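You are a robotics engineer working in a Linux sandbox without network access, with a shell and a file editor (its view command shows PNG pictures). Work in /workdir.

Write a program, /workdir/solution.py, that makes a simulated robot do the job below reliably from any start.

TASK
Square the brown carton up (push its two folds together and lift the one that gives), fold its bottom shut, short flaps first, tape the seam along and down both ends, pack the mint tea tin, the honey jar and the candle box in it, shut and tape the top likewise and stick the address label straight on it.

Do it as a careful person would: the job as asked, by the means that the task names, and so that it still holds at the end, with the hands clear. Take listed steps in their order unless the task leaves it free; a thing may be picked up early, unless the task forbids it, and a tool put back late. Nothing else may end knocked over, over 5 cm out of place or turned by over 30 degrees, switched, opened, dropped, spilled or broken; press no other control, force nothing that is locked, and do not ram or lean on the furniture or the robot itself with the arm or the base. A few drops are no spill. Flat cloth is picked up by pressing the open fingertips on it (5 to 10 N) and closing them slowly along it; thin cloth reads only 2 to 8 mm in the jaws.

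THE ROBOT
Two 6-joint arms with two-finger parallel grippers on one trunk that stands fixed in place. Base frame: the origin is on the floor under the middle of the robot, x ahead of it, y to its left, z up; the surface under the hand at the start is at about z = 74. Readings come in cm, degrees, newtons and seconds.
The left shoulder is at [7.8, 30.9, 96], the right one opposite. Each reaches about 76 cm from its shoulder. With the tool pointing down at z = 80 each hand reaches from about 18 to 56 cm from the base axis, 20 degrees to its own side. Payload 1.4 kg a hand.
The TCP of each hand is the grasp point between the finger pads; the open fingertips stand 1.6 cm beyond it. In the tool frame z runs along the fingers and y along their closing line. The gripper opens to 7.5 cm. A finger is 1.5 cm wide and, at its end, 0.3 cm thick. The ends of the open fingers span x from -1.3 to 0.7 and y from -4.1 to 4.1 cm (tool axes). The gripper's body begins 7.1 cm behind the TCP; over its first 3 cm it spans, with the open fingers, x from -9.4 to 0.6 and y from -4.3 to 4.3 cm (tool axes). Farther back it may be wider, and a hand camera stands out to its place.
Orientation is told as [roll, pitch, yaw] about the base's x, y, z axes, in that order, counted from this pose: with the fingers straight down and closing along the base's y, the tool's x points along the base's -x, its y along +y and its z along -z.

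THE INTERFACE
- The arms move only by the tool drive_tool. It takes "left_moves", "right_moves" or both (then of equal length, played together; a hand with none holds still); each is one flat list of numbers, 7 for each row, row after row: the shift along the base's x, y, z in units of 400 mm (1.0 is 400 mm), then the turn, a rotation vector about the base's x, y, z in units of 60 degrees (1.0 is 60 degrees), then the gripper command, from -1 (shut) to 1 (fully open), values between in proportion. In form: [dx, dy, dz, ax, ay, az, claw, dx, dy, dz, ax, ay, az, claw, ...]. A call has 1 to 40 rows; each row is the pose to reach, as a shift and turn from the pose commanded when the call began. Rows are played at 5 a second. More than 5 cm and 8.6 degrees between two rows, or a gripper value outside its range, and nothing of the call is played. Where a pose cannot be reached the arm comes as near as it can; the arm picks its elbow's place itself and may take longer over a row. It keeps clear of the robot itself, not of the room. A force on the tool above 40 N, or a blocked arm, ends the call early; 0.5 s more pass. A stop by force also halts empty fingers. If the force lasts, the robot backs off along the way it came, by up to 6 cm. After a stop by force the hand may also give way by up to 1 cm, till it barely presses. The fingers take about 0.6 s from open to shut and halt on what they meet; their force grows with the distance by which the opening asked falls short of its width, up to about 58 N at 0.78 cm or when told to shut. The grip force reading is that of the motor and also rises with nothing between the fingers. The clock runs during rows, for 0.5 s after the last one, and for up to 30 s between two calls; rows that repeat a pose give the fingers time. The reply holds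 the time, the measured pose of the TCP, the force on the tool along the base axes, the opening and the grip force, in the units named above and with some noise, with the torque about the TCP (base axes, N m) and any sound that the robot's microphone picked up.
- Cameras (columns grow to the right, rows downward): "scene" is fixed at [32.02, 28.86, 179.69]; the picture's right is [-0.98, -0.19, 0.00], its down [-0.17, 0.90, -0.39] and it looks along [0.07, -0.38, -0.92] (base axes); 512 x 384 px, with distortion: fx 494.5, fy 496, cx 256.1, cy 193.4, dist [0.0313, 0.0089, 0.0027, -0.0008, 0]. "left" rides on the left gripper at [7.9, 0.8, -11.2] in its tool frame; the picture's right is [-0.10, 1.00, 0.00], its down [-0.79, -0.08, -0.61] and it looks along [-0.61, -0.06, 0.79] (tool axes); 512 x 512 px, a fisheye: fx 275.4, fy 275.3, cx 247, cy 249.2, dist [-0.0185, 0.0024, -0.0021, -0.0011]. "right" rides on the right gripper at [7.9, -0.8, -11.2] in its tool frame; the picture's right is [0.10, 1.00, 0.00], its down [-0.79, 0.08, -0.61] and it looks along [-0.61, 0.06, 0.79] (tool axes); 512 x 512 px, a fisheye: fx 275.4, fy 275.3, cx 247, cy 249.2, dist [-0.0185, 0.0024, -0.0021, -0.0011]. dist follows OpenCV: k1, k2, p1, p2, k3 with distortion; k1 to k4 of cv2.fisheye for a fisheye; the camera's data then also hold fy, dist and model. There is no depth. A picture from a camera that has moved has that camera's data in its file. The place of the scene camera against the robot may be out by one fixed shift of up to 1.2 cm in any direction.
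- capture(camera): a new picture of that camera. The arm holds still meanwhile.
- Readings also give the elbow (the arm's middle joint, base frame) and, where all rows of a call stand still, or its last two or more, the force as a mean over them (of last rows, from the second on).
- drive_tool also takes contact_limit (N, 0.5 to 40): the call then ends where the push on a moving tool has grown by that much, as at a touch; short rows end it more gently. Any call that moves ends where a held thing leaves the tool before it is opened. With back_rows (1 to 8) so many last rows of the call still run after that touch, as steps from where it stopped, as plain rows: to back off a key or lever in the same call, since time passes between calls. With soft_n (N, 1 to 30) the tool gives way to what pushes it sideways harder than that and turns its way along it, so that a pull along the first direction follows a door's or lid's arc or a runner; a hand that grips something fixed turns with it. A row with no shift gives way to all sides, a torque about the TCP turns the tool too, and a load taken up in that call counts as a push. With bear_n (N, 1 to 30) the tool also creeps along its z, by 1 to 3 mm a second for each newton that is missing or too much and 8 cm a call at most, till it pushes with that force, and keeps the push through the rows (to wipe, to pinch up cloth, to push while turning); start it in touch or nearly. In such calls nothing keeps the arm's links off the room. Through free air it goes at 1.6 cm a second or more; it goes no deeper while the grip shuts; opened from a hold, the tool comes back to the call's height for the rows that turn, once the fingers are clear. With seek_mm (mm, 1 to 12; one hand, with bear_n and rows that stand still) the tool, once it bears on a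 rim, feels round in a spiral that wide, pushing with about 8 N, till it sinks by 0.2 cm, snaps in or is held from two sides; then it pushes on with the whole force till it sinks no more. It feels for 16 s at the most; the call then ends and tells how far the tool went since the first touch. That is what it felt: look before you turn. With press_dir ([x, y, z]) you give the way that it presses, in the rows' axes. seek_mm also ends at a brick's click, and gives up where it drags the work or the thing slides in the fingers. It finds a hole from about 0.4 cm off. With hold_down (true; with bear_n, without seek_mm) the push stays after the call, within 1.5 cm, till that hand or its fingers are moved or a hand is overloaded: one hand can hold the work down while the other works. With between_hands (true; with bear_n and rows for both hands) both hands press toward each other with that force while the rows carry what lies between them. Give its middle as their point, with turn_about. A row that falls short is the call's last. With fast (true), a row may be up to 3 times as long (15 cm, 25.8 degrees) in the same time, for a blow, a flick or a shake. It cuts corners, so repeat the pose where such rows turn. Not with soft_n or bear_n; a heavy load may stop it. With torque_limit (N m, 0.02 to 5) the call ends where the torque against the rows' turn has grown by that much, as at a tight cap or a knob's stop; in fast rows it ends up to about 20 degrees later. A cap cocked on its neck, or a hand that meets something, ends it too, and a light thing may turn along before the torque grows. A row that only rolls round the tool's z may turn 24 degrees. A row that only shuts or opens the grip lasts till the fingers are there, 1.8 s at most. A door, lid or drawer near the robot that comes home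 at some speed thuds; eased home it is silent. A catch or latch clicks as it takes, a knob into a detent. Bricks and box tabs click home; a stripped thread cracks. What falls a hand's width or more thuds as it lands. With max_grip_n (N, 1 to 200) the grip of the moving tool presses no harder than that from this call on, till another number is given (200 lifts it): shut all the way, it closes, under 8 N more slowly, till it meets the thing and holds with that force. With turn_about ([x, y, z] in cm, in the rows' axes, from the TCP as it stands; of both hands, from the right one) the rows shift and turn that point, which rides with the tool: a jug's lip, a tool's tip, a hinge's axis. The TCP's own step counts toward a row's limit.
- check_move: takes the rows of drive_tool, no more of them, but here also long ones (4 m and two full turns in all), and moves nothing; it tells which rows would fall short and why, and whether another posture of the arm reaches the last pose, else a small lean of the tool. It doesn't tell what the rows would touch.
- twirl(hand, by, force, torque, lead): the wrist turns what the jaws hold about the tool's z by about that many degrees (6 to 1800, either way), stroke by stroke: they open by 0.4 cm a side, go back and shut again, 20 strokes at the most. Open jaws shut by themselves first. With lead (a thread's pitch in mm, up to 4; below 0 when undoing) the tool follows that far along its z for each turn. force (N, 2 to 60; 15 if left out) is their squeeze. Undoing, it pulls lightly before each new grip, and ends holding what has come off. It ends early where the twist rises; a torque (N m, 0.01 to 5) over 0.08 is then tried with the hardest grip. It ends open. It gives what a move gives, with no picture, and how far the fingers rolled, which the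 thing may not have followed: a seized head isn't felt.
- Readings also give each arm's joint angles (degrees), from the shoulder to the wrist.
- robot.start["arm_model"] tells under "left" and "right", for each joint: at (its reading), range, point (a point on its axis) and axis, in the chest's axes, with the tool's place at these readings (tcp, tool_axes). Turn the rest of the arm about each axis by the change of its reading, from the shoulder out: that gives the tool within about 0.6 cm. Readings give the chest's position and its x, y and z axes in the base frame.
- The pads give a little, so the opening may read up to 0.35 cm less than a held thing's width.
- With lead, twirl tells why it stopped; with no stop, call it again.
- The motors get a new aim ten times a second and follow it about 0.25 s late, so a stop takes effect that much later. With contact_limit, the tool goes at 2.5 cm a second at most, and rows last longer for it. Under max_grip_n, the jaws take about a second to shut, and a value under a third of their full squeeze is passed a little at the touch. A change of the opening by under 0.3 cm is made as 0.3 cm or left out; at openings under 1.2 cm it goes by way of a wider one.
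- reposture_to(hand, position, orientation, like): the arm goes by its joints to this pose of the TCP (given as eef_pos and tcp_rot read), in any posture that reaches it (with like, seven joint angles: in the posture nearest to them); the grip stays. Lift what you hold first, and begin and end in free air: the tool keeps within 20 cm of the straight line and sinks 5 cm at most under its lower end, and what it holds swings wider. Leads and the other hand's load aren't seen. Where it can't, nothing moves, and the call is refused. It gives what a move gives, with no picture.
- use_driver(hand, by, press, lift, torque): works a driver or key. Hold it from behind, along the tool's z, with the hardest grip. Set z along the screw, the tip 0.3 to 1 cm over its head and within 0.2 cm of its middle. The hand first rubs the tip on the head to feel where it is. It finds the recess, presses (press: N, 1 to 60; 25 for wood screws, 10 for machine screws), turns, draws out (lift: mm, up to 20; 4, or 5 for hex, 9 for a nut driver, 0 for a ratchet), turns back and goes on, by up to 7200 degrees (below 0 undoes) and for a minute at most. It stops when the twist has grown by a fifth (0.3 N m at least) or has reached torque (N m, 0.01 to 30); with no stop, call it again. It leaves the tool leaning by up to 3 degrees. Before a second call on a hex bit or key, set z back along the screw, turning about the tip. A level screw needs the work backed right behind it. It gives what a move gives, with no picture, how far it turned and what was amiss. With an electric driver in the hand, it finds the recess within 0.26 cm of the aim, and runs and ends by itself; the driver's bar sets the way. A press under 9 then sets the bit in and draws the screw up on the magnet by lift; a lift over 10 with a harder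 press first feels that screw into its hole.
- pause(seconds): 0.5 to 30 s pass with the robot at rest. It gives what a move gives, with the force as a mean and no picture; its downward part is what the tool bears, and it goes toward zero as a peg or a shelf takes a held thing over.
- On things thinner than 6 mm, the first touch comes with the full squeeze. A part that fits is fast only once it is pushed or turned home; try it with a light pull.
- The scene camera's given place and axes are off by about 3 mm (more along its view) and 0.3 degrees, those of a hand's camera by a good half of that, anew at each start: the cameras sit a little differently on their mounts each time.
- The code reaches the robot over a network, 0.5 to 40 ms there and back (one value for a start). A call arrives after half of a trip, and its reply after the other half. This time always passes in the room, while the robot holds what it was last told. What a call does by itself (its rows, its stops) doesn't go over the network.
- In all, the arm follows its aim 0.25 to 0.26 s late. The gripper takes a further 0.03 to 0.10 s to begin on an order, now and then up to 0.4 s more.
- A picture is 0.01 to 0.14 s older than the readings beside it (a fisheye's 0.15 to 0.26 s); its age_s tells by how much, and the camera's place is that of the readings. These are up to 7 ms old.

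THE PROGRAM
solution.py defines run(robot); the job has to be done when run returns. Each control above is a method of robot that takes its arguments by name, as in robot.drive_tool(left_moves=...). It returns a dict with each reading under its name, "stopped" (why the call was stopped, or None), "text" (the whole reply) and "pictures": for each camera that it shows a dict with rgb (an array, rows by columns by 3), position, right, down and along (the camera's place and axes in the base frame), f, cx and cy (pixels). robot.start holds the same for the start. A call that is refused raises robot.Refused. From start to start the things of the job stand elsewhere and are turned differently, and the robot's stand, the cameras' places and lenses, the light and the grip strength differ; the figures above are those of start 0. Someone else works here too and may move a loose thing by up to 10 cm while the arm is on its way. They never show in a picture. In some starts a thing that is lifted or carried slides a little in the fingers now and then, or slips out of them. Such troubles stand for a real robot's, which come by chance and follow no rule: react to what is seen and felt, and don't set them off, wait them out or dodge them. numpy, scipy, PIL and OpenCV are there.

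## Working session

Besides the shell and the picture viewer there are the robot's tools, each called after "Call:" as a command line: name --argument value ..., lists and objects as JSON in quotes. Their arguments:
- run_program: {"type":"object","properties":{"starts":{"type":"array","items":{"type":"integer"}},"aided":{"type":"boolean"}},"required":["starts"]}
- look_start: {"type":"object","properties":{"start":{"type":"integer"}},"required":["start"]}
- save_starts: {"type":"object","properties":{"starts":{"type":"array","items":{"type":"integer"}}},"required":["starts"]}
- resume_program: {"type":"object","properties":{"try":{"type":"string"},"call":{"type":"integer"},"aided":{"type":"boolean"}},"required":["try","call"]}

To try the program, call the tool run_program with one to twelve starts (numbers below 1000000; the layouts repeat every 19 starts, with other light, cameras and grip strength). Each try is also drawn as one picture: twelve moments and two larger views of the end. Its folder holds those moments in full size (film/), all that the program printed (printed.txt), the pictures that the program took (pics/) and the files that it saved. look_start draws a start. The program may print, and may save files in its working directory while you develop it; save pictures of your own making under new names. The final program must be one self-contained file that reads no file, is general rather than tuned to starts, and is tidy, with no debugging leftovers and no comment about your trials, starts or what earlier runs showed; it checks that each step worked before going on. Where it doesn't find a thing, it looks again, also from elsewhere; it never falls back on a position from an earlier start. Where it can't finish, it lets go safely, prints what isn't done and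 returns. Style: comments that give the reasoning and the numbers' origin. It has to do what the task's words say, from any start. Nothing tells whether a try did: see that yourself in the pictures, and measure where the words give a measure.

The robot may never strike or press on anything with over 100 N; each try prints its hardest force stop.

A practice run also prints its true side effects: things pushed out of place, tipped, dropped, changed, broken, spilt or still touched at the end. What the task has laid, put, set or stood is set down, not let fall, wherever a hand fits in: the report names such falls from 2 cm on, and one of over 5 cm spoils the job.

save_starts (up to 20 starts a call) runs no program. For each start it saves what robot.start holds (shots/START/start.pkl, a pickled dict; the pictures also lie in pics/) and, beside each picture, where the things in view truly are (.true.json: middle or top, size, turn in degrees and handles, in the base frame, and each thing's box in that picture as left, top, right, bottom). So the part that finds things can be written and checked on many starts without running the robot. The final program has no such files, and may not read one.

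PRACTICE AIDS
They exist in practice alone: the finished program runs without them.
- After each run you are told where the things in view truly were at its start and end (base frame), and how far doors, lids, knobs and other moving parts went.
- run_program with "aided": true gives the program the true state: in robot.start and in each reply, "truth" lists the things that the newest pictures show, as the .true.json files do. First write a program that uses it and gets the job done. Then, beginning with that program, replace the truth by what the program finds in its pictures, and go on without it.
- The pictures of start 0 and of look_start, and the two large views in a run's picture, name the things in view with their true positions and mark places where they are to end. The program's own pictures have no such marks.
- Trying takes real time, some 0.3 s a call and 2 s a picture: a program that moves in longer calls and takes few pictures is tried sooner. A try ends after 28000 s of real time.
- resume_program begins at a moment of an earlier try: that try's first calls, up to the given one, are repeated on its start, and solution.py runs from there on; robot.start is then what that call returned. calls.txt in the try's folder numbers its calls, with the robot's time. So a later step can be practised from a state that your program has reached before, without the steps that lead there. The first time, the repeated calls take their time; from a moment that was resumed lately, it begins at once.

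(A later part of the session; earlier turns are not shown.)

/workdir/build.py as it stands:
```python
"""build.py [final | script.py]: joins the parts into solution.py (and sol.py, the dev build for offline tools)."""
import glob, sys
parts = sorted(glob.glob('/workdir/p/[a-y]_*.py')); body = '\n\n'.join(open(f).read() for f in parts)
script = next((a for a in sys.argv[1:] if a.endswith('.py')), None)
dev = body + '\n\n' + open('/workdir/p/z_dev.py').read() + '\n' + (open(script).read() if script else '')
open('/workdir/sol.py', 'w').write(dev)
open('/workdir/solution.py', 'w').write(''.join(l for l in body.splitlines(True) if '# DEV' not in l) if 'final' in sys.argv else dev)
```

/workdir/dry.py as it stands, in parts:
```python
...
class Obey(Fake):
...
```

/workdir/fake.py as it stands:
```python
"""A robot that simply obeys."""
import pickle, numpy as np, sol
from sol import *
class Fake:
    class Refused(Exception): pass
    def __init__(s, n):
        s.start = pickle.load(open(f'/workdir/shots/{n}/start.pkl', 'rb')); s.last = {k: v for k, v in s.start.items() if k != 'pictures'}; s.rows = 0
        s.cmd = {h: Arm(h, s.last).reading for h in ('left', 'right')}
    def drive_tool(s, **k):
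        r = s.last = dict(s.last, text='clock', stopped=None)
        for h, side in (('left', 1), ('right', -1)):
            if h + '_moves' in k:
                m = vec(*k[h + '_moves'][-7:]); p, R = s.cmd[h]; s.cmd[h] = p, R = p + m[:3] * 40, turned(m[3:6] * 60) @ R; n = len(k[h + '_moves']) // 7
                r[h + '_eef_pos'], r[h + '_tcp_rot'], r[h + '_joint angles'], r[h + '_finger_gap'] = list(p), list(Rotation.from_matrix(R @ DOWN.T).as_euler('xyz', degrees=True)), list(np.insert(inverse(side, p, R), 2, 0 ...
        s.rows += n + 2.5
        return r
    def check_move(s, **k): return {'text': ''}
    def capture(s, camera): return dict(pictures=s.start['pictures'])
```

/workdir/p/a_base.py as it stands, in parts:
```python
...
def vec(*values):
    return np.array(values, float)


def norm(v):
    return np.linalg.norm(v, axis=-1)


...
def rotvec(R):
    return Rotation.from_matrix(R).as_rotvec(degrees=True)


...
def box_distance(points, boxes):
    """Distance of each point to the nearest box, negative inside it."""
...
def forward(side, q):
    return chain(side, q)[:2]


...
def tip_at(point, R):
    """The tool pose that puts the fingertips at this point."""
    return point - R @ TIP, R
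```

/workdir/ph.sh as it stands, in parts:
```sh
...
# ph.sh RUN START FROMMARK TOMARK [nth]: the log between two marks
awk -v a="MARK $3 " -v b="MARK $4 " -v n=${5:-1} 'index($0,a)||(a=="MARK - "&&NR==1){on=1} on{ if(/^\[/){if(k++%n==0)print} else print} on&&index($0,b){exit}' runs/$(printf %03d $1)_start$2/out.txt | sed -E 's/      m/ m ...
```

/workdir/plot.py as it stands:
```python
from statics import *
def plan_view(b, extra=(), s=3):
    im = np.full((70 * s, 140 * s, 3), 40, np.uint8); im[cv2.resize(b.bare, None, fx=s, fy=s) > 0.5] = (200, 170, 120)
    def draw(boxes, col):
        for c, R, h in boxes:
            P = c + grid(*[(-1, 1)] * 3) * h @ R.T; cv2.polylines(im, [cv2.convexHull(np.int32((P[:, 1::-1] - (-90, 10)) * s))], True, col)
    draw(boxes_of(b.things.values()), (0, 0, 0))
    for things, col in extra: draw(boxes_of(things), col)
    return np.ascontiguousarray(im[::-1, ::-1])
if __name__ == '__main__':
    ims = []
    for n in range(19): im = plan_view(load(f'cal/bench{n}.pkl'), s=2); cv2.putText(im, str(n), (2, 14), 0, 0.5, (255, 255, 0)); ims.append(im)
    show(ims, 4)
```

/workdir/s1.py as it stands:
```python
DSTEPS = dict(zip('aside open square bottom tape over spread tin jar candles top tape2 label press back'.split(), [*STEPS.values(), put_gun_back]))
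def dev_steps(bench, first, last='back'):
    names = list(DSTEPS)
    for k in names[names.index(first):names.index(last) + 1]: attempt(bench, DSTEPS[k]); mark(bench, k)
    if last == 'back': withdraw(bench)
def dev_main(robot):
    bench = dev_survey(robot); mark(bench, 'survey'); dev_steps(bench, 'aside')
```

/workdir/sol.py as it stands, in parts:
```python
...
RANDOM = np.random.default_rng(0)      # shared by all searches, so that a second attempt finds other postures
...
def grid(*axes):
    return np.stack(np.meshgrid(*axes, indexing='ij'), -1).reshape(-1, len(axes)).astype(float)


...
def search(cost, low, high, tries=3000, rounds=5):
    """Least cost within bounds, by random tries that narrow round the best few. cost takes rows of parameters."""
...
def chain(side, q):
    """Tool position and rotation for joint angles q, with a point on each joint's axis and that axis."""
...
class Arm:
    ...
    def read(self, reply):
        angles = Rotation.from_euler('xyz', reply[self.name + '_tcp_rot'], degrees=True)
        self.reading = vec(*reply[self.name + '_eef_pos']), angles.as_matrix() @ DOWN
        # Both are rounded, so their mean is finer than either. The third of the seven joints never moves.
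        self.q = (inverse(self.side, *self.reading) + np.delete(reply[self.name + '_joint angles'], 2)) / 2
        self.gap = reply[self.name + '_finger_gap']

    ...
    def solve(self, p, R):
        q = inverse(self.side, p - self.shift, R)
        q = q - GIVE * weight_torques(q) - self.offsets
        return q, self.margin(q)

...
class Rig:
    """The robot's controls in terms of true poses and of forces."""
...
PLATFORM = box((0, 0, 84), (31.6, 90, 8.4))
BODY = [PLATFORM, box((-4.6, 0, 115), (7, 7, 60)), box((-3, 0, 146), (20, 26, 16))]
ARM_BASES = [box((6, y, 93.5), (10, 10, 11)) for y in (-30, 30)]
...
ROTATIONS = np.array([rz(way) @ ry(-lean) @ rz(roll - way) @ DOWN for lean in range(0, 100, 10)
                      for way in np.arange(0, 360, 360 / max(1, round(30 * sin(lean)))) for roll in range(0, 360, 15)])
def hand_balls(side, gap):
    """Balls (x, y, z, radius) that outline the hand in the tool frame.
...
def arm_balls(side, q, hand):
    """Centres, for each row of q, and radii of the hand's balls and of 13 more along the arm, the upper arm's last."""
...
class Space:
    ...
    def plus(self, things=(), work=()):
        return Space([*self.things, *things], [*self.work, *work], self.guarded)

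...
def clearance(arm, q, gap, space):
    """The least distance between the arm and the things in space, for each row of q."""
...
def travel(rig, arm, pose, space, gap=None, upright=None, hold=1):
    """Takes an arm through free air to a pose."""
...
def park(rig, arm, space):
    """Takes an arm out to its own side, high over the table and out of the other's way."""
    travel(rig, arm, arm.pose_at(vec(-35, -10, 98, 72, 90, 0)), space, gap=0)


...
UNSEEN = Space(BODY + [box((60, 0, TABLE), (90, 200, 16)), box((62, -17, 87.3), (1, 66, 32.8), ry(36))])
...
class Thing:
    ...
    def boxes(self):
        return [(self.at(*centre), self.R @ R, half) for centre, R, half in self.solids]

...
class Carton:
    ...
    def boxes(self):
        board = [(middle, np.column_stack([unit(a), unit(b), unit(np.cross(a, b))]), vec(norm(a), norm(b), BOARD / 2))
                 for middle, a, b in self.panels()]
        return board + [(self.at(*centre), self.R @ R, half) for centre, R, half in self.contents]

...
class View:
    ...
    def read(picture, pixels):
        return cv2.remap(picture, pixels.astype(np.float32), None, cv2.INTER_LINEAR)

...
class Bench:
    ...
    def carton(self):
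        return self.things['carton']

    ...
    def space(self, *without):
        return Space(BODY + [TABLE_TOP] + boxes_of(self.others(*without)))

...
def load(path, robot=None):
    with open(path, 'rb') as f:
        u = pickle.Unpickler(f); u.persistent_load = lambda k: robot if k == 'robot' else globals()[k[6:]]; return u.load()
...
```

```bash
cd /workdir && cat > t13.py <<'EOF'
from dry import *
b = load('runs/113_start45/state_top.pkl')[0]; b.rig.robot = Obey(b.rig); arm = b.left
sel = ROTATIONS[norm(ROTATIONS[:, :, 2] - (-0.1, -0.86, -0.5)) < 0.03]
names = ['motor', 'j4', 'j3', 'f1', 'f2', 'f3', 'f4', 'f5', 'u1', 'u2', 'u3', 'elbow', 'crank']
def tell(arm, tip, sel, space):
    for R in sel:
        q, m = arm.solve(*tip_at(tip, R))
        if m < 1: continue
        c = clearance(arm, q, 0, space)[0]
        hb = hand_balls(arm.side, 0); C, r = arm_balls(arm.side, q[None], hb)
        d = np.array([box_distance(C[0], [bx]) - r for bx in BODY + ARM_BASES]); dd = d[:, :-5]; i, k = np.unravel_index(dd.argmin(), dd.shape)
        print(q, 'm %.0f c %.1f' % (m, c), 'body %.1f' % dd.min(), 'box', i, hb[k] if k < len(hb) else names[k - len(hb)], C[0, k], 'elbow', C[0, -2])
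tell(arm, vec(27.3, -4.5, 79.6), sel, b.space('carton').plus(work=b.carton.boxes()))
EOF
python3 t13.py; grep -a "tips left" runs/113_start47/out.txt | tail -9; sed -n '/^def chain/,/^def inverse/p' p/a_base.py
```

```text
[ 35.5  36.6 133.7 -32.4  40.9  54.9] m 36 c -3.3 body 1.6 box 0 [  8.6   0.8 -12.1   1.9] [19.3  8.2 86.6] elbow [ 20.4  19.7 117.2]
[ 34.9  38.2 134.6 -34.3  40.5  69.2] m 36 c -2.7 body 1.8 box 0 [  8.6   0.8 -12.1   1.9] [19.5  7.  88.7] elbow [ 21.   19.5 116.7]
[ 34.6  39.6 136.  -36.7  40.3  83.8] m 33 c -1.6 body 3.1 box 0 [  8.6   0.8 -12.1   1.9] [20.2  5.9 90.6] elbow [ 21.5  19.3 116.4]
[ 34.6  40.6 137.8 -39.5  40.3  98.8] m 18 c -0.4 body 5.1 box 0 [  8.6   0.8 -12.1   1.9] [21.5  4.9 92.2] elbow [ 21.8  19.1 116. ]
[ 35.   41.3 140.  -42.7  40.5 114.3] m 2 c -0.9 body 6.4 box 0 j3 [26.4 15.7 91.2] elbow [ 21.9  18.9 115.8]
[ 45.5  27.9 150.7 -48.3  47.8 -99.5] m 16 c 1.2 body 1.9 box 0 [-8.7 -3.6 -5.3  0.8] [18.5  2.6 83.1] elbow [ 16.   19.8 119.3]
[ 45.6  26.1 149.1 -45.   47.8 -84.4] m 24 c 0.7 body 2.0 box 0 [-8.7 -3.6 -5.3  0.8] [18.6  1.4 85.2] elbow [ 15.5  20.3 119.7]
[ 45.3  25.  147.1 -41.6  47.6 -69.7] m 26 c 0.9 body 2.7 box 0 [-8.7 -3.6 -5.3  0.8] [19.3  0.2 87.2] elbow [ 15.3  20.7 119.9]
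[ 44.6  24.6 144.8 -38.5  47.1 -55.4] m 29 c 0.4 body 4.0 box 0 [-8.7 -3.6 -5.3  0.8] [20.6 -0.9 88.9] elbow [ 15.3  20.9 120. ]
[ 43.6  25.  142.3 -35.8  46.4 -41.3] m 31 c 0.6 body 6.0 box 0 [-8.7 -3.6 -5.3  0.8] [22.3 -1.8 90.2] elbow [ 15.5  20.9 119.9]
[ 42.4  25.9 140.  -33.6  45.5 -27.5] m 34 c -0.3 body 7.4 box 0 [-0.3 -3.6 -5.3  0.8] [24.   1.5 83.7] elbow [ 16.   20.9 119.7]
[ 41.1  27.3 137.8 -31.9  44.6 -13.8] m 36 c -1.4 body 7.6 box 0 [-0.3 -3.6 -5.3  0.8] [24.2  1.1 84.5] elbow [ 16.6  20.7 119.5]
[ 39.8  29.  136.  -30.8  43.7  -0.2] m 38 c -2.2 body 6.4 box 0 [  8.6   0.8 -12.1   1.9] [24.1 11.4 79.9] elbow [ 17.4  20.5 119.1]
[ 38.6  30.9 134.6 -30.3  42.9  13.5] m 38 c -2.9 body 4.5 box 0 [  8.6   0.8 -12.1   1.9] [22.2 10.9 81.1] elbow [ 18.2  20.3 118.6]
[ 37.4  32.9 133.7 -30.4  42.1  27.1] m 38 c -3.4 body 3.0 box 0 [  8.6   0.8 -12.1   1.9] [20.7 10.2 82.7] elbow [ 19.   20.1 118.2]
[ 36.3  34.8 133.5 -31.1  41.4  40.9] m 37 c -3.4 body 2.0 box 0 [  8.6   0.8 -12.1   1.9] [19.7  9.2 84.6] elbow [ 19.8  19.9 117.7]
  tips left cost 9 [[-0.11, -0.33, -0.94], [-0.57, -0.31, -0.77]]
  tips left cost 1 [[0.17, 0.0, -0.98], [-0.14, 0.1, -0.98]]
  tips left cost 6 [[0.65, -0.4, -0.64], [0.61, -0.21, -0.77]]
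  tips left cost 6 [[0.65, -0.4, -0.64], [0.61, -0.21, -0.77]]
  tips left cost 1 [[0.51, -0.39, -0.77], [0.51, -0.39, -0.77]]
  tips left cost 1 [[0.51, -0.39, -0.77], [0.51, -0.39, -0.77]]
  tips left cost 2 [[-0.05, -0.76, -0.64], [-0.05, -0.64, -0.77]]
  tips left cost 7 [[0.16, -0.62, -0.77], [0.16, -0.75, -0.64]]
  tips left cost 7 [[0.16, -0.62, -0.77], [0.16, -0.75, -0.64]]
def chain(side, q):
    """Tool position and rotation for joint angles q, with a point on each joint's axis and that axis."""
    swing = rz(-side * q[..., 0])
    outward, across = swing[..., 0], swing[..., 1]

    def link(pitch, length):
        return length * (outward * sin(pitch)[..., None] + Z * cos(pitch)[..., None])

    pitch = q[..., 1:4].sum(-1)
    base = shoulder(side) + 0 * outward
    hinge = base + 2 * outward
    elbow = hinge + link(q[..., 1], UPPER_ARM)
    knuckle = elbow + link(q[..., 1] + q[..., 2] - ELBOW_BEND, FOREARM)
    wrist = knuckle + link(pitch, WRIST_LINK)
    last = swing @ ry(pitch)
    R = last @ rx(-side * (q[..., 4] - 90)) @ rz(-side * q[..., 5])
    axes = [-side * Z, across, across, across, -side * last[..., 0], -side * R[..., 2]]
    return wrist - R @ WRIST, R, [base, hinge, elbow, knuckle, wrist, wrist], axes


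def forward(side, q):
    return chain(side, q)[:2]


def inverse(side, p, R):
```

```bash
cd /workdir && grep -n "Q_MIN" p/a_base.py; cat > x1.py <<'EOF'
exec(open('/workdir/s1.py').read())
def dev_main(robot):
    rig = Rig(robot); out = []
    for arm in rig.arms:
        park(rig, arm, UNSEEN)
    for arm in rig.arms:
        p0, R0 = arm.command
        for q4 in range(-85, 90, 10):
            for q5 in range(5, 180, 10):
                if arm is rig.right and (q4 % 20 == 5 or q5 % 20 == 15): continue
                qs = [vec(-20, 15, 75, 72, 90, 0), vec(-20, 15, 75, q4, 90, 0), vec(-20, 15, 75, q4, 90, -115)] + [vec(-20, 15, 75, q4, q5, q6) for q6 in range(-115, 116, 10)]
                rows = [float(v) for p, R in (forward(arm.side, q) for q in qs) for v in (*(p - p0) / 40, *rotvec(R @ R0.T) / 60, -1)]
                try: t = robot.check_move(**{arm.name + '_moves': rows})['text']
                except robot.Refused as e: t = 'REFUSED ' + str(e)
                out.append((arm.name, q4, q5, t))
    pickle.dump(out, open('guard.pkl', 'wb'))
EOF
python3 build.py x1.py
```

```text
162:Q_MIN, Q_MAX = vec(-148, -88, 2, -88, 2, -118), vec(173, 118, 175, 88, 178, 118)
```

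Call:
run_program --starts '[45]' --aided true

```text
start 45: the program ran to its end; ended at 19 s after 409 calls; force stops 0; side effects: none; picture: runs/114_start45/film.png
truly, at the start (base frame, cm): brown carton middle [29.7, -19.0, 74.2], turned -93.0 degrees; mint tea tin middle [31.7, 10.4, 78.0], turned 114.0 degrees; brown carton inside top [25.5, -18.7, 81.8], turned -93.0 degrees; honey jar middle [28.8, 17.1, 77.8], turned 114.0 degrees; candle box middle [25.8, 23.9, 77.1], turned -156.0 degrees; address label middle [44.7, 3.8, 81.5], turned -92.0 degrees; brown carton left wall middle [29.9, -15.5, 74.8], turned to 2.0 degrees (shut 90.0, open 0.0); brown carton left top flap middle [38.2, -15.9, 74.8], turned to 0.0 degrees (shut 90.0, open 0.0); brown carton front top flap middle [38.4, -19.5, 74.2], turned to 0.0 degrees (shut 90.0, open 0.0); brown carton back wall middle [28.9, -33.9, 75.1], turned to 178.0 degrees (shut 90.0, open 0.0); brown carton left bottom flap middle [21.7, -15.0, 74.8], turned to 0.0 degrees (shut 90.0, open 0.0); brown carton back top flap middle [37.5, -34.4, 75.1], turned to 0.0 degrees (shut 90.0, open 0.0); brown carton front bottom flap middle [21.1, -18.5, 74.2], turned to 0.0 degrees (shut 90.0, open 0.0); brown carton back bottom flap middle [20.3, -33.4, 75.1], turned to 0.0 degrees (shut 90.0, open 0.0); gift tray middle [28.8, 17.1, 74.7], turned 114.0 degrees; label feeder middle [47.2, 3.7, 77.7], turned -92.0 degrees
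truly, at the end (base frame, cm): brown carton middle [29.7, -19.0, 74.2], turned -93.0 degrees; mint tea tin middle [31.7, 10.4, 78.0], turned 114.0 degrees; brown carton inside top [25.5, -18.7, 81.8], turned -93.0 degrees; honey jar middle [28.8, 17.1, 77.8], turned 114.0 degrees; candle box middle [25.8, 23.9, 77.1], turned -156.0 degrees; address label middle [44.7, 3.8, 81.5], turned -92.0 degrees; brown carton back wall middle [28.9, -33.9, 75.1], turned to 178.0 degrees (shut 90.0, open 0.0); brown carton back bottom flap middle [20.3, -33.4, 75.1], turned to 0.0 degrees (shut 90.0, open 0.0); brown carton back top flap middle [37.5, -34.4, 75.1], turned to 0.0 degrees (shut 90.0, open 0.0); red tape gun middle [32.8, -60.2, 76.9], turned 9.0 degrees; brown carton front bottom flap middle [21.1, -18.5, 74.2], turned to 0.0 degrees (shut 90.0, open 0.0); brown carton front top flap middle [38.4, -19.5, 74.2], turned to 0.0 degrees (shut 90.0, open 0.0); gift tray middle [28.8, 17.1, 74.7], turned 114.0 degrees; brown carton left wall middle [29.9, -15.5, 74.8], turned to 2.0 degrees (shut 90.0, open 0.0); brown carton left bottom flap middle [21.7, -15.0, 74.8], turned to 0.0 degrees (shut 90.0, open 0.0); brown carton left top flap middle [38.2, -15.9, 74.8], turned to 0.0 degrees (shut 90.0, open 0.0)
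truly, parts that move: brown carton left wall turns from 90 (shut) to 0 (open) degrees: 2 at the start, 2 to 2 on the way, 2 at the end; brown carton left top flap turns from 90 (shut) to 0 (open) degrees: 0 at the start, 0 to 0 on the way, 0 at the end; brown carton front top flap turns from 90 (shut) to 0 (open) degrees: 0 at the start, 0 to 0 on the way, 0 at the end; brown carton back wall turns from 90 (shut) to 0 (open) degrees: 178 at the start, 178 to 178 on the way, 178 at the end; brown carton left bottom flap turns from 90 (shut) to 0 (open) degrees: 0 at the start, 0 to 0 on the way, 0 at the end; brown carton back top flap turns from 90 (shut) to 0 (open) degrees: 0 at the start, 0 to 0 on the way, 0 at the end; brown carton front bottom flap turns from 90 (shut) to 0 (open) degrees: 0 at the start, 0 to 0 on the way, 0 at the end; brown carton back bottom flap turns from 90 (shut) to 0 (open) degrees: 0 at the start, 0 to 0 on the way, 0 at the end
wall 81 cpu 2
```

```bash
cd /workdir && cat > t14.py <<'EOF'
import pickle, re
out = pickle.load(open('runs/114_start45/guard.pkl', 'rb'))
from collections import Counter
print(Counter(re.sub(r'[-\d., ]+', ' ', t)[:100] for *_, t in out))
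for name, q4, q5, t in out:
    m = re.search(r'row ([\d, ]+) \(', t)
    if m:
        rows = [int(v) for v in m[1].split(',')]
        print(name[0], q4, q5, [-115 + 10 * (r - 4) for r in rows if r > 3], [r for r in rows if r < 4], re.search(r': ([^;:]*);', t[m.end():])[1][:40])
EOF
python3 t14.py | cut -c1-200 | head -90
```

```text
Counter({'every row is in reach': 291, 'left hand would fall short: row (row : the arm is stretched; short by cm and degrees; another postur': 55, 'left hand would fall short: row (row : joint at its 
l -85 5 [-115, -105, -95, -85, -5] [] joint 6 at its end (1 is at the shoulder
l -85 15 [-115, -105, -95, -15] [] joint 6 at its end (1 is at the shoulder
l -85 25 [-115, -105, -25] [] joint 6 at its end (1 is at the shoulder
l -85 35 [-115, -35] [] joint 6 at its end (1 is at the shoulder
l -85 45 [-115, -45, -35, -25, -15, -5, 5, 15, 25, 35, 45, 55, 65, 75, 85, 95, 105, 115] [] joint 6 at its end (1 is at the shoulder
l -85 55 [-115, -55] [] joint 6 at its end (1 is at the shoulder
l -85 65 [-115, -85] [] joint 6 at its end (1 is at the shoulder
l -85 105 [115] [] the arm is stretched
l -85 115 [95, 105, 115] [] the arm is stretched
l -85 125 [85] [] the arm is stretched
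l -85 135 [75] [] the arm is stretched
l -85 145 [65] [] the arm is stretched
l -85 155 [-115, 55] [] joint 4, 6 at its end (1 is at the shoul
l -85 165 [-115, -105, -95, 55] [] joint 4, 6 at its end (1 is at the shoul
l -85 175 [-115, -105, -95, -85, -75, -65, -55, -45, -35, -25, -15, -5, 5, 15, 25, 35, 45] [] joint 4, 6 at its end (1 is at the shoul
l -75 5 [-115, -15] [] joint 6 at its end (1 is at the shoulder
l -75 15 [-115, -25, -15, -5, 5, 15, 25, 35, 45, 55, 65, 75, 85, 95, 105, 115] [] joint 6 at its end (1 is at the shoulder
l -75 25 [-115, -35, -25, -15, -5, 5, 15, 25, 35, 45, 55, 65, 75, 85, 95, 105, 115] [] joint 6 at its end (1 is at the shoulder
l -75 35 [-115, -45] [] joint 6 at its end (1 is at the shoulder
l -75 45 [-115, -65] [] joint 6 at its end (1 is at the shoulder
l -75 55 [-115, -85] [] joint 6 at its end (1 is at the shoulder
l -75 65 [-115, -105] [] the arm is stretched
l -75 115 [115] [] the arm is stretched
l -75 125 [105] [] the arm is stretched
l -75 135 [85] [] the arm is stretched
l -75 145 [75] [] the arm is stretched
l -75 155 [65] [] the arm is stretched
l -75 165 [65] [] the arm can't take that pose from this p
l -75 175 [-115, 55] [] joint 6 at its end (1 is at the shoulder
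l -65 5 [-115, -35] [] joint 6 at its end (1 is at the shoulder
l -65 15 [-115, -35, -25, -15, -5, 5, 15, 25, 35, 45, 55, 65, 75, 85, 95, 105, 115] [] joint 6 at its end (1 is at the shoulder
l -65 25 [-115, -45] [] joint 6 at its end (1 is at the shoulder
l -65 35 [-115, -65] [] the arm is stretched
l -65 45 [-115, -75] [] the arm is stretched
l -65 55 [-115, -95] [] the arm is stretched
l -65 125 [115] [] the arm is stretched
l -65 135 [105] [] the arm is stretched
l -65 145 [95] [] the arm is stretched
l -65 155 [85] [] the arm is stretched
l -65 165 [75] [] the arm is stretched
l -65 175 [-115, 65] [] joint 6 at its end (1 is at the shoulder
l -55 5 [-115, -45] [] the arm is stretched
l -55 15 [-115, -55] [] the arm is stretched
l -55 25 [-115, -65] [] the arm is stretched
l -55 35 [-115, -75] [] the arm is stretched
l -55 45 [-115, -95] [] the arm is stretched
l -55 55 [-115, -105] [] the arm is stretched
l -55 135 [115] [] the arm is stretched
l -55 145 [105] [] the arm is stretched
l -55 155 [95] [] the arm is stretched
l -55 165 [85] [] the arm is stretched
l -55 175 [75] [] the arm can't take that pose from this p
l -45 5 [-115, -105, -95, -85, -75, -65, -55, -45, -35, -25, -15, -5, 5, 15, 25, 35, 45, 55, 65, 75, 85, 95, 105, 115] [] the arm is stretched
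l -45 15 [-115, -65] [] the arm is stretched
l -45 25 [-115, -75] [] the arm is stretched
l -45 35 [-115, -85] [] the arm is stretched
l -45 45 [-115, -105] [] the arm is stretched
l -45 145 [115] [] the arm is stretched
l -45 155 [105] [] the arm is stretched
l -45 165 [95] [] the arm is stretched
l -45 175 [85] [] the arm can't take that pose from this p
l -35 5 [-115, -105, -95, -85, -75, -65, -55, -45, -35, -25, -15, -5, 5, 15, 25, 35, 45, 55, 65, 75, 85, 95, 105, 115] [] the arm is stretched
l -35 15 [-115, -75, -65, -55, -45, -35, -25, -15, -5, 5, 15, 25, 35, 45, 55, 65, 75, 85, 95, 105, 115] [] the arm is stretched
l -35 25 [-115, -85] [] the arm is stretched
l -35 35 [-115, -95] [] the arm is stretched
l -35 45 [-115, -105] [] the arm is stretched
l -35 155 [115] [] the arm is stretched
l -35 165 [105] [] the arm is stretched
l -35 175 [95] [] the arm can't take that pose from this p
l -25 5 [-115, -105, -95, -85, -75, -65, -55, -45, -35, -25, -15, -5, 5, 15, 25, 35, 45, 55, 65, 75, 85, 95, 105, 115] [] the arm is stretched
l -25 15 [-115, -85] [] the arm is stretched
l -25 25 [-115, -95] [] the arm is stretched
l -25 35 [-115, -105] [] the arm is stretched
l -25 165 [115] [] the arm is stretched
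l -25 175 [105, 115] [] the arm can't take that pose from this p
l -15 5 [-115, -85] [] the arm is stretched
l -15 15 [-115, -95] [] the arm is stretched
l -15 25 [-115, -105] [] the arm is stretched
l -15 175 [115] [] the arm can't take that pose from this p
l -5 5 [-115, -95] [] the arm is stretched
l -5 15 [-115, -105] [] the arm is stretched
l 5 5 [-115, -105] [] the arm is stretched
l 75 175 [-115] [] joint 4 at its end (1 is at the shoulder
l 85 5 [-115] [] joint 4 at its end (1 is at the shoulder
l 85 15 [-115] [] joint 4 at its end (1 is at the shoulder
l 85 25 [-115] [] joint 4 at its end (1 is at the shoulder
l 85 145 [-115] [] joint 4 at its end (1 is at the shoulder
l 85 155 [-115] [] joint 4 at its end (1 is at the shoulder
l 85 165 [-115, -105] [] joint 4 at its end (1 is at the shoulder
```

```bash
cd /workdir && python3 - <<'EOF'
import pickle, re
out = pickle.load(open('runs/114_start45/guard.pkl', 'rb'))
print([(n, a, b, t[:150]) for n, a, b, t in out if 'meet' in t][:10])
EOF
cat runs/*/out.txt | grep -aoE "would meet[^;]*" | sort | uniq -c; grep -a "would meet" runs/11[13]*/out.txt runs/109*/out.txt | grep -av RETRY | sed -E 's/ F -?[0-9]+ -?[0-9]+ -?[0-9]+//g; s/\|[^|]*!! UNREACHABLE//; s/would fall short//; s/no clear posture reaches the last pose from here; it does with the tool//' | cut -c6-230 | grep -av start45
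```

```text
[]
     92 would meet the other arm
     44 would meet the robot's body
111_start24/out.txt:[1480] r 26.1 2.6 97.4 e -0.3 0.7 -0.8 gap 2.19  right hand : row 6 (row 6: the arm would meet the other arm; short by 1.1 cm and 1.0 degrees 
113_start47/out.txt:[1073] r 31.5 -17.1 89.6 e -0.0 0.1 -0.1 | l 37.3 -6.2 82.8 e -0.5 -0.1 -0.5  left hand : row 3 (row 3: the arm would meet the robot's body; short by 0.4 cm and 1.0 degrees;  turned by [-11.0.0, -6.0] degr
109_start0/out.txt:[605] r 35.6 0.2 108.6 e -0.0 -0.1 -0.2 gap 2.18  right hand : row 2 (row 2: the arm would meet the other arm; short by 1.2 cm and 2.0 degrees;  turned by [3.0.0.0] degrees about the base axes) 
109_start0/out.txt:[743] r 36.7 -0.8 109.3 e 0.0 -0.1 -0.0 gap 2.18  right hand : row 3 (row 3: the arm would meet the other arm; short by 0.8 cm and 2.0 degrees;  turned by [3.0.0.0] degrees about the base axes) 
109_start0/out.txt:[877] r 36.1 -0.4 109.0 e -0.0 -0.1 -0.1 gap 2.18  right hand : row 2 (row 2: the arm would meet the other arm; short by 0.3 cm and 1.0 degrees;  turned by [3.0.0.0] degrees about the base axes) 
109_start0/out.txt:[1015] r 35.6 0.0 108.8 e -0.0 -0.0 -0.3 gap 2.18  right hand : row 2 (row 2: the arm would meet the other arm; short by 0.3 cm and 1.0 degrees;  turned by [3.0.0.0] degrees about the base axes) 
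109_start0/out.txt:[1147] r 36.2 -0.3 109.0 e -0.1 -0.2 -0.2 gap 2.18  right hand : row 2 (row 2: the arm would meet the other arm; short by 0.5 cm and 1.0 degrees;  turned by [3.0.0.0] degrees about the base axes) 
109_start0/out.txt:<run_path>.Unreachable: right hand : row 2, 3, 4, 5 (row 2: the arm would meet the other arm; short by 0.5 cm and 1.0 degrees;  turned by [3.0, 1.0, 15.0] degrees about the base axes)
109_start1/out.txt:[618] r 30.7 5.8 105.1 e -0.0 0.0 0.0 gap 2.17 | lb=94 th=88 36.5 -25.5 86.4 y-56 t90 !! None right hand out of reach, approached as far as the arm can: row 4 (row 4: the arm would meet the other arm; short
109_start4/out.txt:[601] r 31.9 0.6 107.4 e -0.1 -0.0 0.2 gap 2.17  right hand : row 2 (row 2: the arm would meet the other arm; short by 0.7 cm and 1.0 degrees;  turned by [-1.0.0.0] degrees about the base axes) 
```

```bash
cd /workdir && python3 - <<'EOF'
from dry import *
P = load('runs/113_start47/pics.pkl')
for c in P:
    if 1000 < c.n < 1080: print(c.n, c.name, c.postures)
q = [c for c in P if 1000 < c.n < 1070][-1].postures['left'][0]
names = ['motor', 'j4', 'j3', 'f1', 'f2', 'f3', 'f4', 'f5', 'u1', 'u2', 'u3', 'elbow', 'crank']
hb = hand_balls(1, 0); C, r = arm_balls(1, q[None], hb)
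for n, c, rr in zip(['cam', 'c2', 'c3'] + names, C[0, -16:], r[-16:]): print(n, c, rr, [round(float(box_distance(c[None], [b])[0] - rr), 1) for b in BODY + ARM_BASES])
print(chain(1, q)[2])
EOF
```

```text
1051 right {'left': (array([ 54.3,  26.6, 112.7,   5.7, 112.9,  60.8]), 0.0), 'right': (array([ 19.6,  -7.7, 102.6,  71.8,  74.4, -87.2]), 0.0)}
1052 scene {'left': (array([ 54.3,  26.6, 112.7,   5.7, 112.9,  60.8]), 0.0), 'right': (array([ 19.6,  -7.7, 102.6,  71.8,  74.4, -87.2]), 0.0)}
cam [21.2 -5.4 87.9] 1.9 [3.5, 20.5, 50.2, 20.2, 30.2]
c2 [23.9 -4.7 89.8] 1.1 [7.2, 23.9, 50.0, 23.0, 31.3]
c3 [26.7 -4.  91.4] 1.1 [10.2, 26.7, 49.5, 25.1, 31.8]
motor [ 31.6  -5.6 102.5] 3.6 [17.8, 29.2, 39.6, 24.9, 33.5]
j4 [28.5 -1.3 98.8] 3.8 [12.8, 25.8, 40.9, 25.7, 27.8]
j3 [ 26.1   2.1 104.9] 4.6 [15.0, 22.6, 33.6, 27.0, 23.4]
f1 [ 24.5   4.3 108.1] 4.8 [16.9, 20.8, 29.9, 28.7, 21.5]
f2 [ 22.9   6.5 111.2] 4.2 [19.9, 20.0, 26.9, 31.6, 20.9]
f3 [ 21.4   8.6 114.2] 4.2 [22.4, 18.9, 23.6, 34.1, 20.5]
f4 [ 19.8  10.8 117.4] 4.2 [25.2, 18.0, 20.1, 37.0, 20.6]
f5 [ 18.2  13.  120.5] 4.2 [28.2, 17.3, 16.6, 40.1, 21.5]
u1 [ 12.7  20.7 114.9] 4.2 [22.5, 17.8, 20.8, 44.2, 12.3]
u2 [ 11.3  22.6 110.2] 4.2 [17.8, 18.6, 25.6, 44.7, 7.2]
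u3 [  9.9  24.5 105.4] 4.2 [13.0, 19.6, 30.5, 45.7, 2.3]
elbow [ 14.1  18.8 119.6] 6.0 [25.4, 15.5, 14.5, 42.5, 15.7]
crank [ 16.7  15.1 123.5] 6.0 [29.3, 15.3, 11.6, 41.3, 21.1]
[array([ 6., 30., 96.]), array([ 7.2, 28.4, 96. ]), array([ 14.1,  18.8, 119.6]), array([ 26.1,   2.1, 104.9]), array([28.5, -1.3, 98.8]), array([28.5, -1.3, 98.8])]
```

```bash
cd /workdir && cat > x1.py <<'EOF'
exec(open('/workdir/s1.py').read())
def dev_main(robot):
    rig = Rig(robot); out = []; arm = rig.left
    park(rig, rig.right, UNSEEN)
    travel(rig, arm, forward(1, vec(45, 10, 85, 30, 80, 0)), UNSEEN, gap=0)
    p0, R0 = arm.command; hb = hand_balls(1, 0)
    while len(out) < 400:
        R = ROTATIONS[RANDOM.integers(len(ROTATIONS))]; y, z = RANDOM.uniform(-12, 5), RANDOM.uniform(77, 88)
        P = grid(np.arange(45, 15, -0.15), [y], [z]); q, m = arm.solve(P, np.tile(R, (len(P), 1, 1)))
        C, r = arm_balls(1, q, hb); d = box_distance(C[:, :-5], [PLATFORM]) - r[:-5]
        k = np.argmax(d.min(1) < 4.5)
        if k == 0 or m[k:k + 38].min() < 3 or len(m[k:]) < 38: continue
        poses = [forward(1, (arm.aim + q[k]) / 2)] + [forward(1, v) for v in q[k:k + 38]]
        poses[0] = poses[0][0] + 5 * X, poses[0][1]
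        rows = [float(v) for p, Q in poses for v in (*(p - p0) / 40, *rotvec(Q @ R0.T) / 60, -1)]
        t = robot.check_move(left_moves=rows)['text']
        out.append((q[k:k + 38], t))
    pickle.dump(out, open('guard.pkl', 'wb'))
EOF
python3 build.py x1.py; cat > t14.py <<'EOF'
from dry import *
out = pickle.load(open('runs/115_start45/guard.pkl', 'rb')); hb = hand_balls(1, 0); res = {}
for q, t in out:
    m = re.search(r'\(row (\d+): the arm would meet the robot', t)
    if not m or int(m[1]) < 2: res.setdefault('none' if 'every' in t else 'other', []).append(0); continue
    C, r = arm_balls(1, q[int(m[1]) - 2][None], hb); d = (box_distance(C[:, :-5], [PLATFORM]) - r[:-5])[0]; k = d.argmin()
    res.setdefault(str(hb[k]) if k < len(hb) else 'arm%d' % (k - len(hb)), []).append(d.min())
for k, v in sorted(res.items()): print(k, len(v), np.percentile(v, (0, 50, 90, 100)))
EOF
```

```text
(no output)
```

Call:
run_program --starts '[45]' --aided true

```text
start 45: the program ran to its end; ended at 22 s after 404 calls; force stops 0; side effects: none; picture: runs/115_start45/film.png
truly, at the start (base frame, cm): brown carton middle [29.7, -19.0, 74.2], turned -93.0 degrees; mint tea tin middle [31.7, 10.4, 78.0], turned 114.0 degrees; brown carton inside top [25.5, -18.7, 81.8], turned -93.0 degrees; honey jar middle [28.8, 17.1, 77.8], turned 114.0 degrees; candle box middle [25.8, 23.9, 77.1], turned -156.0 degrees; address label middle [44.7, 3.8, 81.5], turned -92.0 degrees; brown carton left wall middle [29.9, -15.5, 74.8], turned to 2.0 degrees (shut 90.0, open 0.0); brown carton left top flap middle [38.2, -15.9, 74.8], turned to 0.0 degrees (shut 90.0, open 0.0); brown carton front top flap middle [38.4, -19.5, 74.2], turned to 0.0 degrees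 (shut 90.0, open 0.0); brown carton back wall middle [28.9, -33.9, 75.1], turned to 178.0 degrees (shut 90.0, open 0.0); brown carton left bottom flap middle [21.7, -15.0, 74.8], turned to 0.0 degrees (shut 90.0, open 0.0); brown carton back top flap middle [37.5, -34.4, 75.1], turned to 0.0 degrees (shut 90.0, open 0.0); brown carton front bottom flap middle [21.1, -18.5, 74.2], turned to 0.0 degrees (shut 90.0, open 0.0); brown carton back bottom flap middle [20.3, -33.4, 75.1], turned to 0.0 degrees (shut 90.0, open 0.0); gift tray middle [28.8, 17.1, 74.7], turned 114.0 degrees; label feeder middle [47.2, 3.7, 77.7], turned -92.0 degrees
truly, at the end (base frame, cm): brown carton middle [29.7, -19.0, 74.2], turned -93.0 degrees; mint tea tin middle [31.7, 10.4, 78.0], turned 114.0 degrees; brown carton inside top [25.5, -18.7, 81.8], turned -93.0 degrees; honey jar middle [28.8, 17.1, 77.8], turned 114.0 degrees; candle box middle [25.8, 23.9, 77.1], turned -156.0 degrees; address label middle [44.7, 3.8, 81.5], turned -92.0 degrees; brown carton back wall middle [28.9, -33.9, 75.1], turned to 178.0 degrees (shut 90.0, open 0.0); brown carton back bottom flap middle [20.3, -33.4, 75.1], turned to 0.0 degrees (shut 90.0, open 0.0); brown carton back top flap middle [37.5, -34.4, 75.1], turned to 0.0 degrees (shut 90.0, open 0.0); red tape gun middle [32.8, -60.2, 76.9], turned 9.0 degrees; label feeder middle [47.2, 3.7, 77.7], turned -92.0 degrees; brown carton left top flap middle [38.2, -15.9, 74.8], turned to 0.0 degrees (shut 90.0, open 0.0); brown carton left wall middle [29.9, -15.5, 74.8], turned to 2.0 degrees (shut 90.0, open 0.0); brown carton front top flap middle [38.4, -19.5, 74.2], turned to 0.0 degrees (shut 90.0, open 0.0); brown carton left bottom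 flap middle [21.7, -15.0, 74.8], turned to 0.0 degrees (shut 90.0, open 0.0); brown carton front bottom flap middle [21.1, -18.5, 74.2], turned to 0.0 degrees (shut 90.0, open 0.0)
truly, parts that move: brown carton left wall turns from 90 (shut) to 0 (open) degrees: 2 at the start, 2 to 2 on the way, 2 at the end; brown carton left top flap turns from 90 (shut) to 0 (open) degrees: 0 at the start, 0 to 0 on the way, 0 at the end; brown carton front top flap turns from 90 (shut) to 0 (open) degrees: 0 at the start, 0 to 0 on the way, 0 at the end; brown carton back wall turns from 90 (shut) to 0 (open) degrees: 178 at the start, 178 to 178 on the way, 178 at the end; brown carton left bottom flap turns from 90 (shut) to 0 (open) degrees: 0 at the start, 0 to 0 on the way, 0 at the end; brown carton back top flap turns from 90 (shut) to 0 (open) degrees: 0 at the start, 0 to 0 on the way, 0 at the end; brown carton front bottom flap turns from 90 (shut) to 0 (open) degrees: 0 at the start, 0 to 0 on the way, 0 at the end; brown carton back bottom flap turns from 90 (shut) to 0 (open) degrees: 0 at the start, 0 to 0 on the way, 0 at the end
wall 54 cpu 5
```

```bash
cd /workdir && python3 t14.py
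```

```text
[  8.6   0.8 -12.1   1.9] 54 [-1.  -0.3 -0.1  0.1]
[ -4.4   0.  -12.5   3. ] 1 [1. 1. 1. 1.]
[ -4.4   0.  -17.5   3. ] 4 [-0.6 -0.1 -0.1 -0.1]
[ 0.3  1.1 -0.4  0. ] 2 [-0.1  0.3  0.6  0.7]
[ 0.3  1.5 -1.6  0. ] 3 [0.1 0.4 0.7 0.7]
[ 0.3  2.1 -2.9  0. ] 1 [-0.3 -0.3 -0.3 -0.3]
[ 0.3 -0.3  1.6  0. ] 14 [0.2 0.3 0.6 0.7]
[ 0.3 -2.1 -2.9  0. ] 1 [0.2 0.2 0.2 0.2]
[-0.3  1.8 -5.3  0.8] 1 [0.2 0.2 0.2 0.2]
[-0.3  3.6 -5.3  0.8] 5 [-0.4  0.1  0.3  0.4]
[-0.3 -3.5 -7.5  0.8] 4 [-0.3 -0.3 -0.2 -0.1]
[-0.3 -3.6 -5.3  0.8] 13 [-1.1 -0.5 -0.2 -0. ]
[-0.8  0.3  1.6  0. ] 2 [0.1 0.1 0.1 0.1]
[-0.8 -0.3  1.6  0. ] 5 [-0.1  0.1  0.2  0.2]
[-2.2 -0.7  0.6  0. ] 2 [0.  0.1 0.1 0.1]
[-2.9  0.  -1.6  1.4] 1 [-0.4 -0.4 -0.4 -0.4]
[-3.7 -1.1 -0.4  0. ] 3 [-0.2 -0.2 -0.1 -0.1]
[-6.6 -3.6 -5.3  0.8] 1 [-0.6 -0.6 -0.6 -0.6]
[-8.7  0.  -7.5  0.8] 1 [-0.2 -0.2 -0.2 -0.2]
[-8.7 -3.5 -7.5  0.8] 19 [-0.8 -0.1  0.4  0.8]
[-8.7 -3.6 -5.3  0.8] 6 [-0.7 -0.5 -0.1  0.1]
[0.3 0.3 1.6 0. ] 23 [-0.5  0.4  0.5  0.6]
[0.3 0.7 0.6 0. ] 2 [0.6 0.7 0.7 0.7]
arm1 7 [-1.1 -0.5  0.2  0.5]
arm2 1 [0.2 0.2 0.2 0.2]
none 221 [0. 0. 0. 0.]
other 3 [0. 0. 0. 0.]
```

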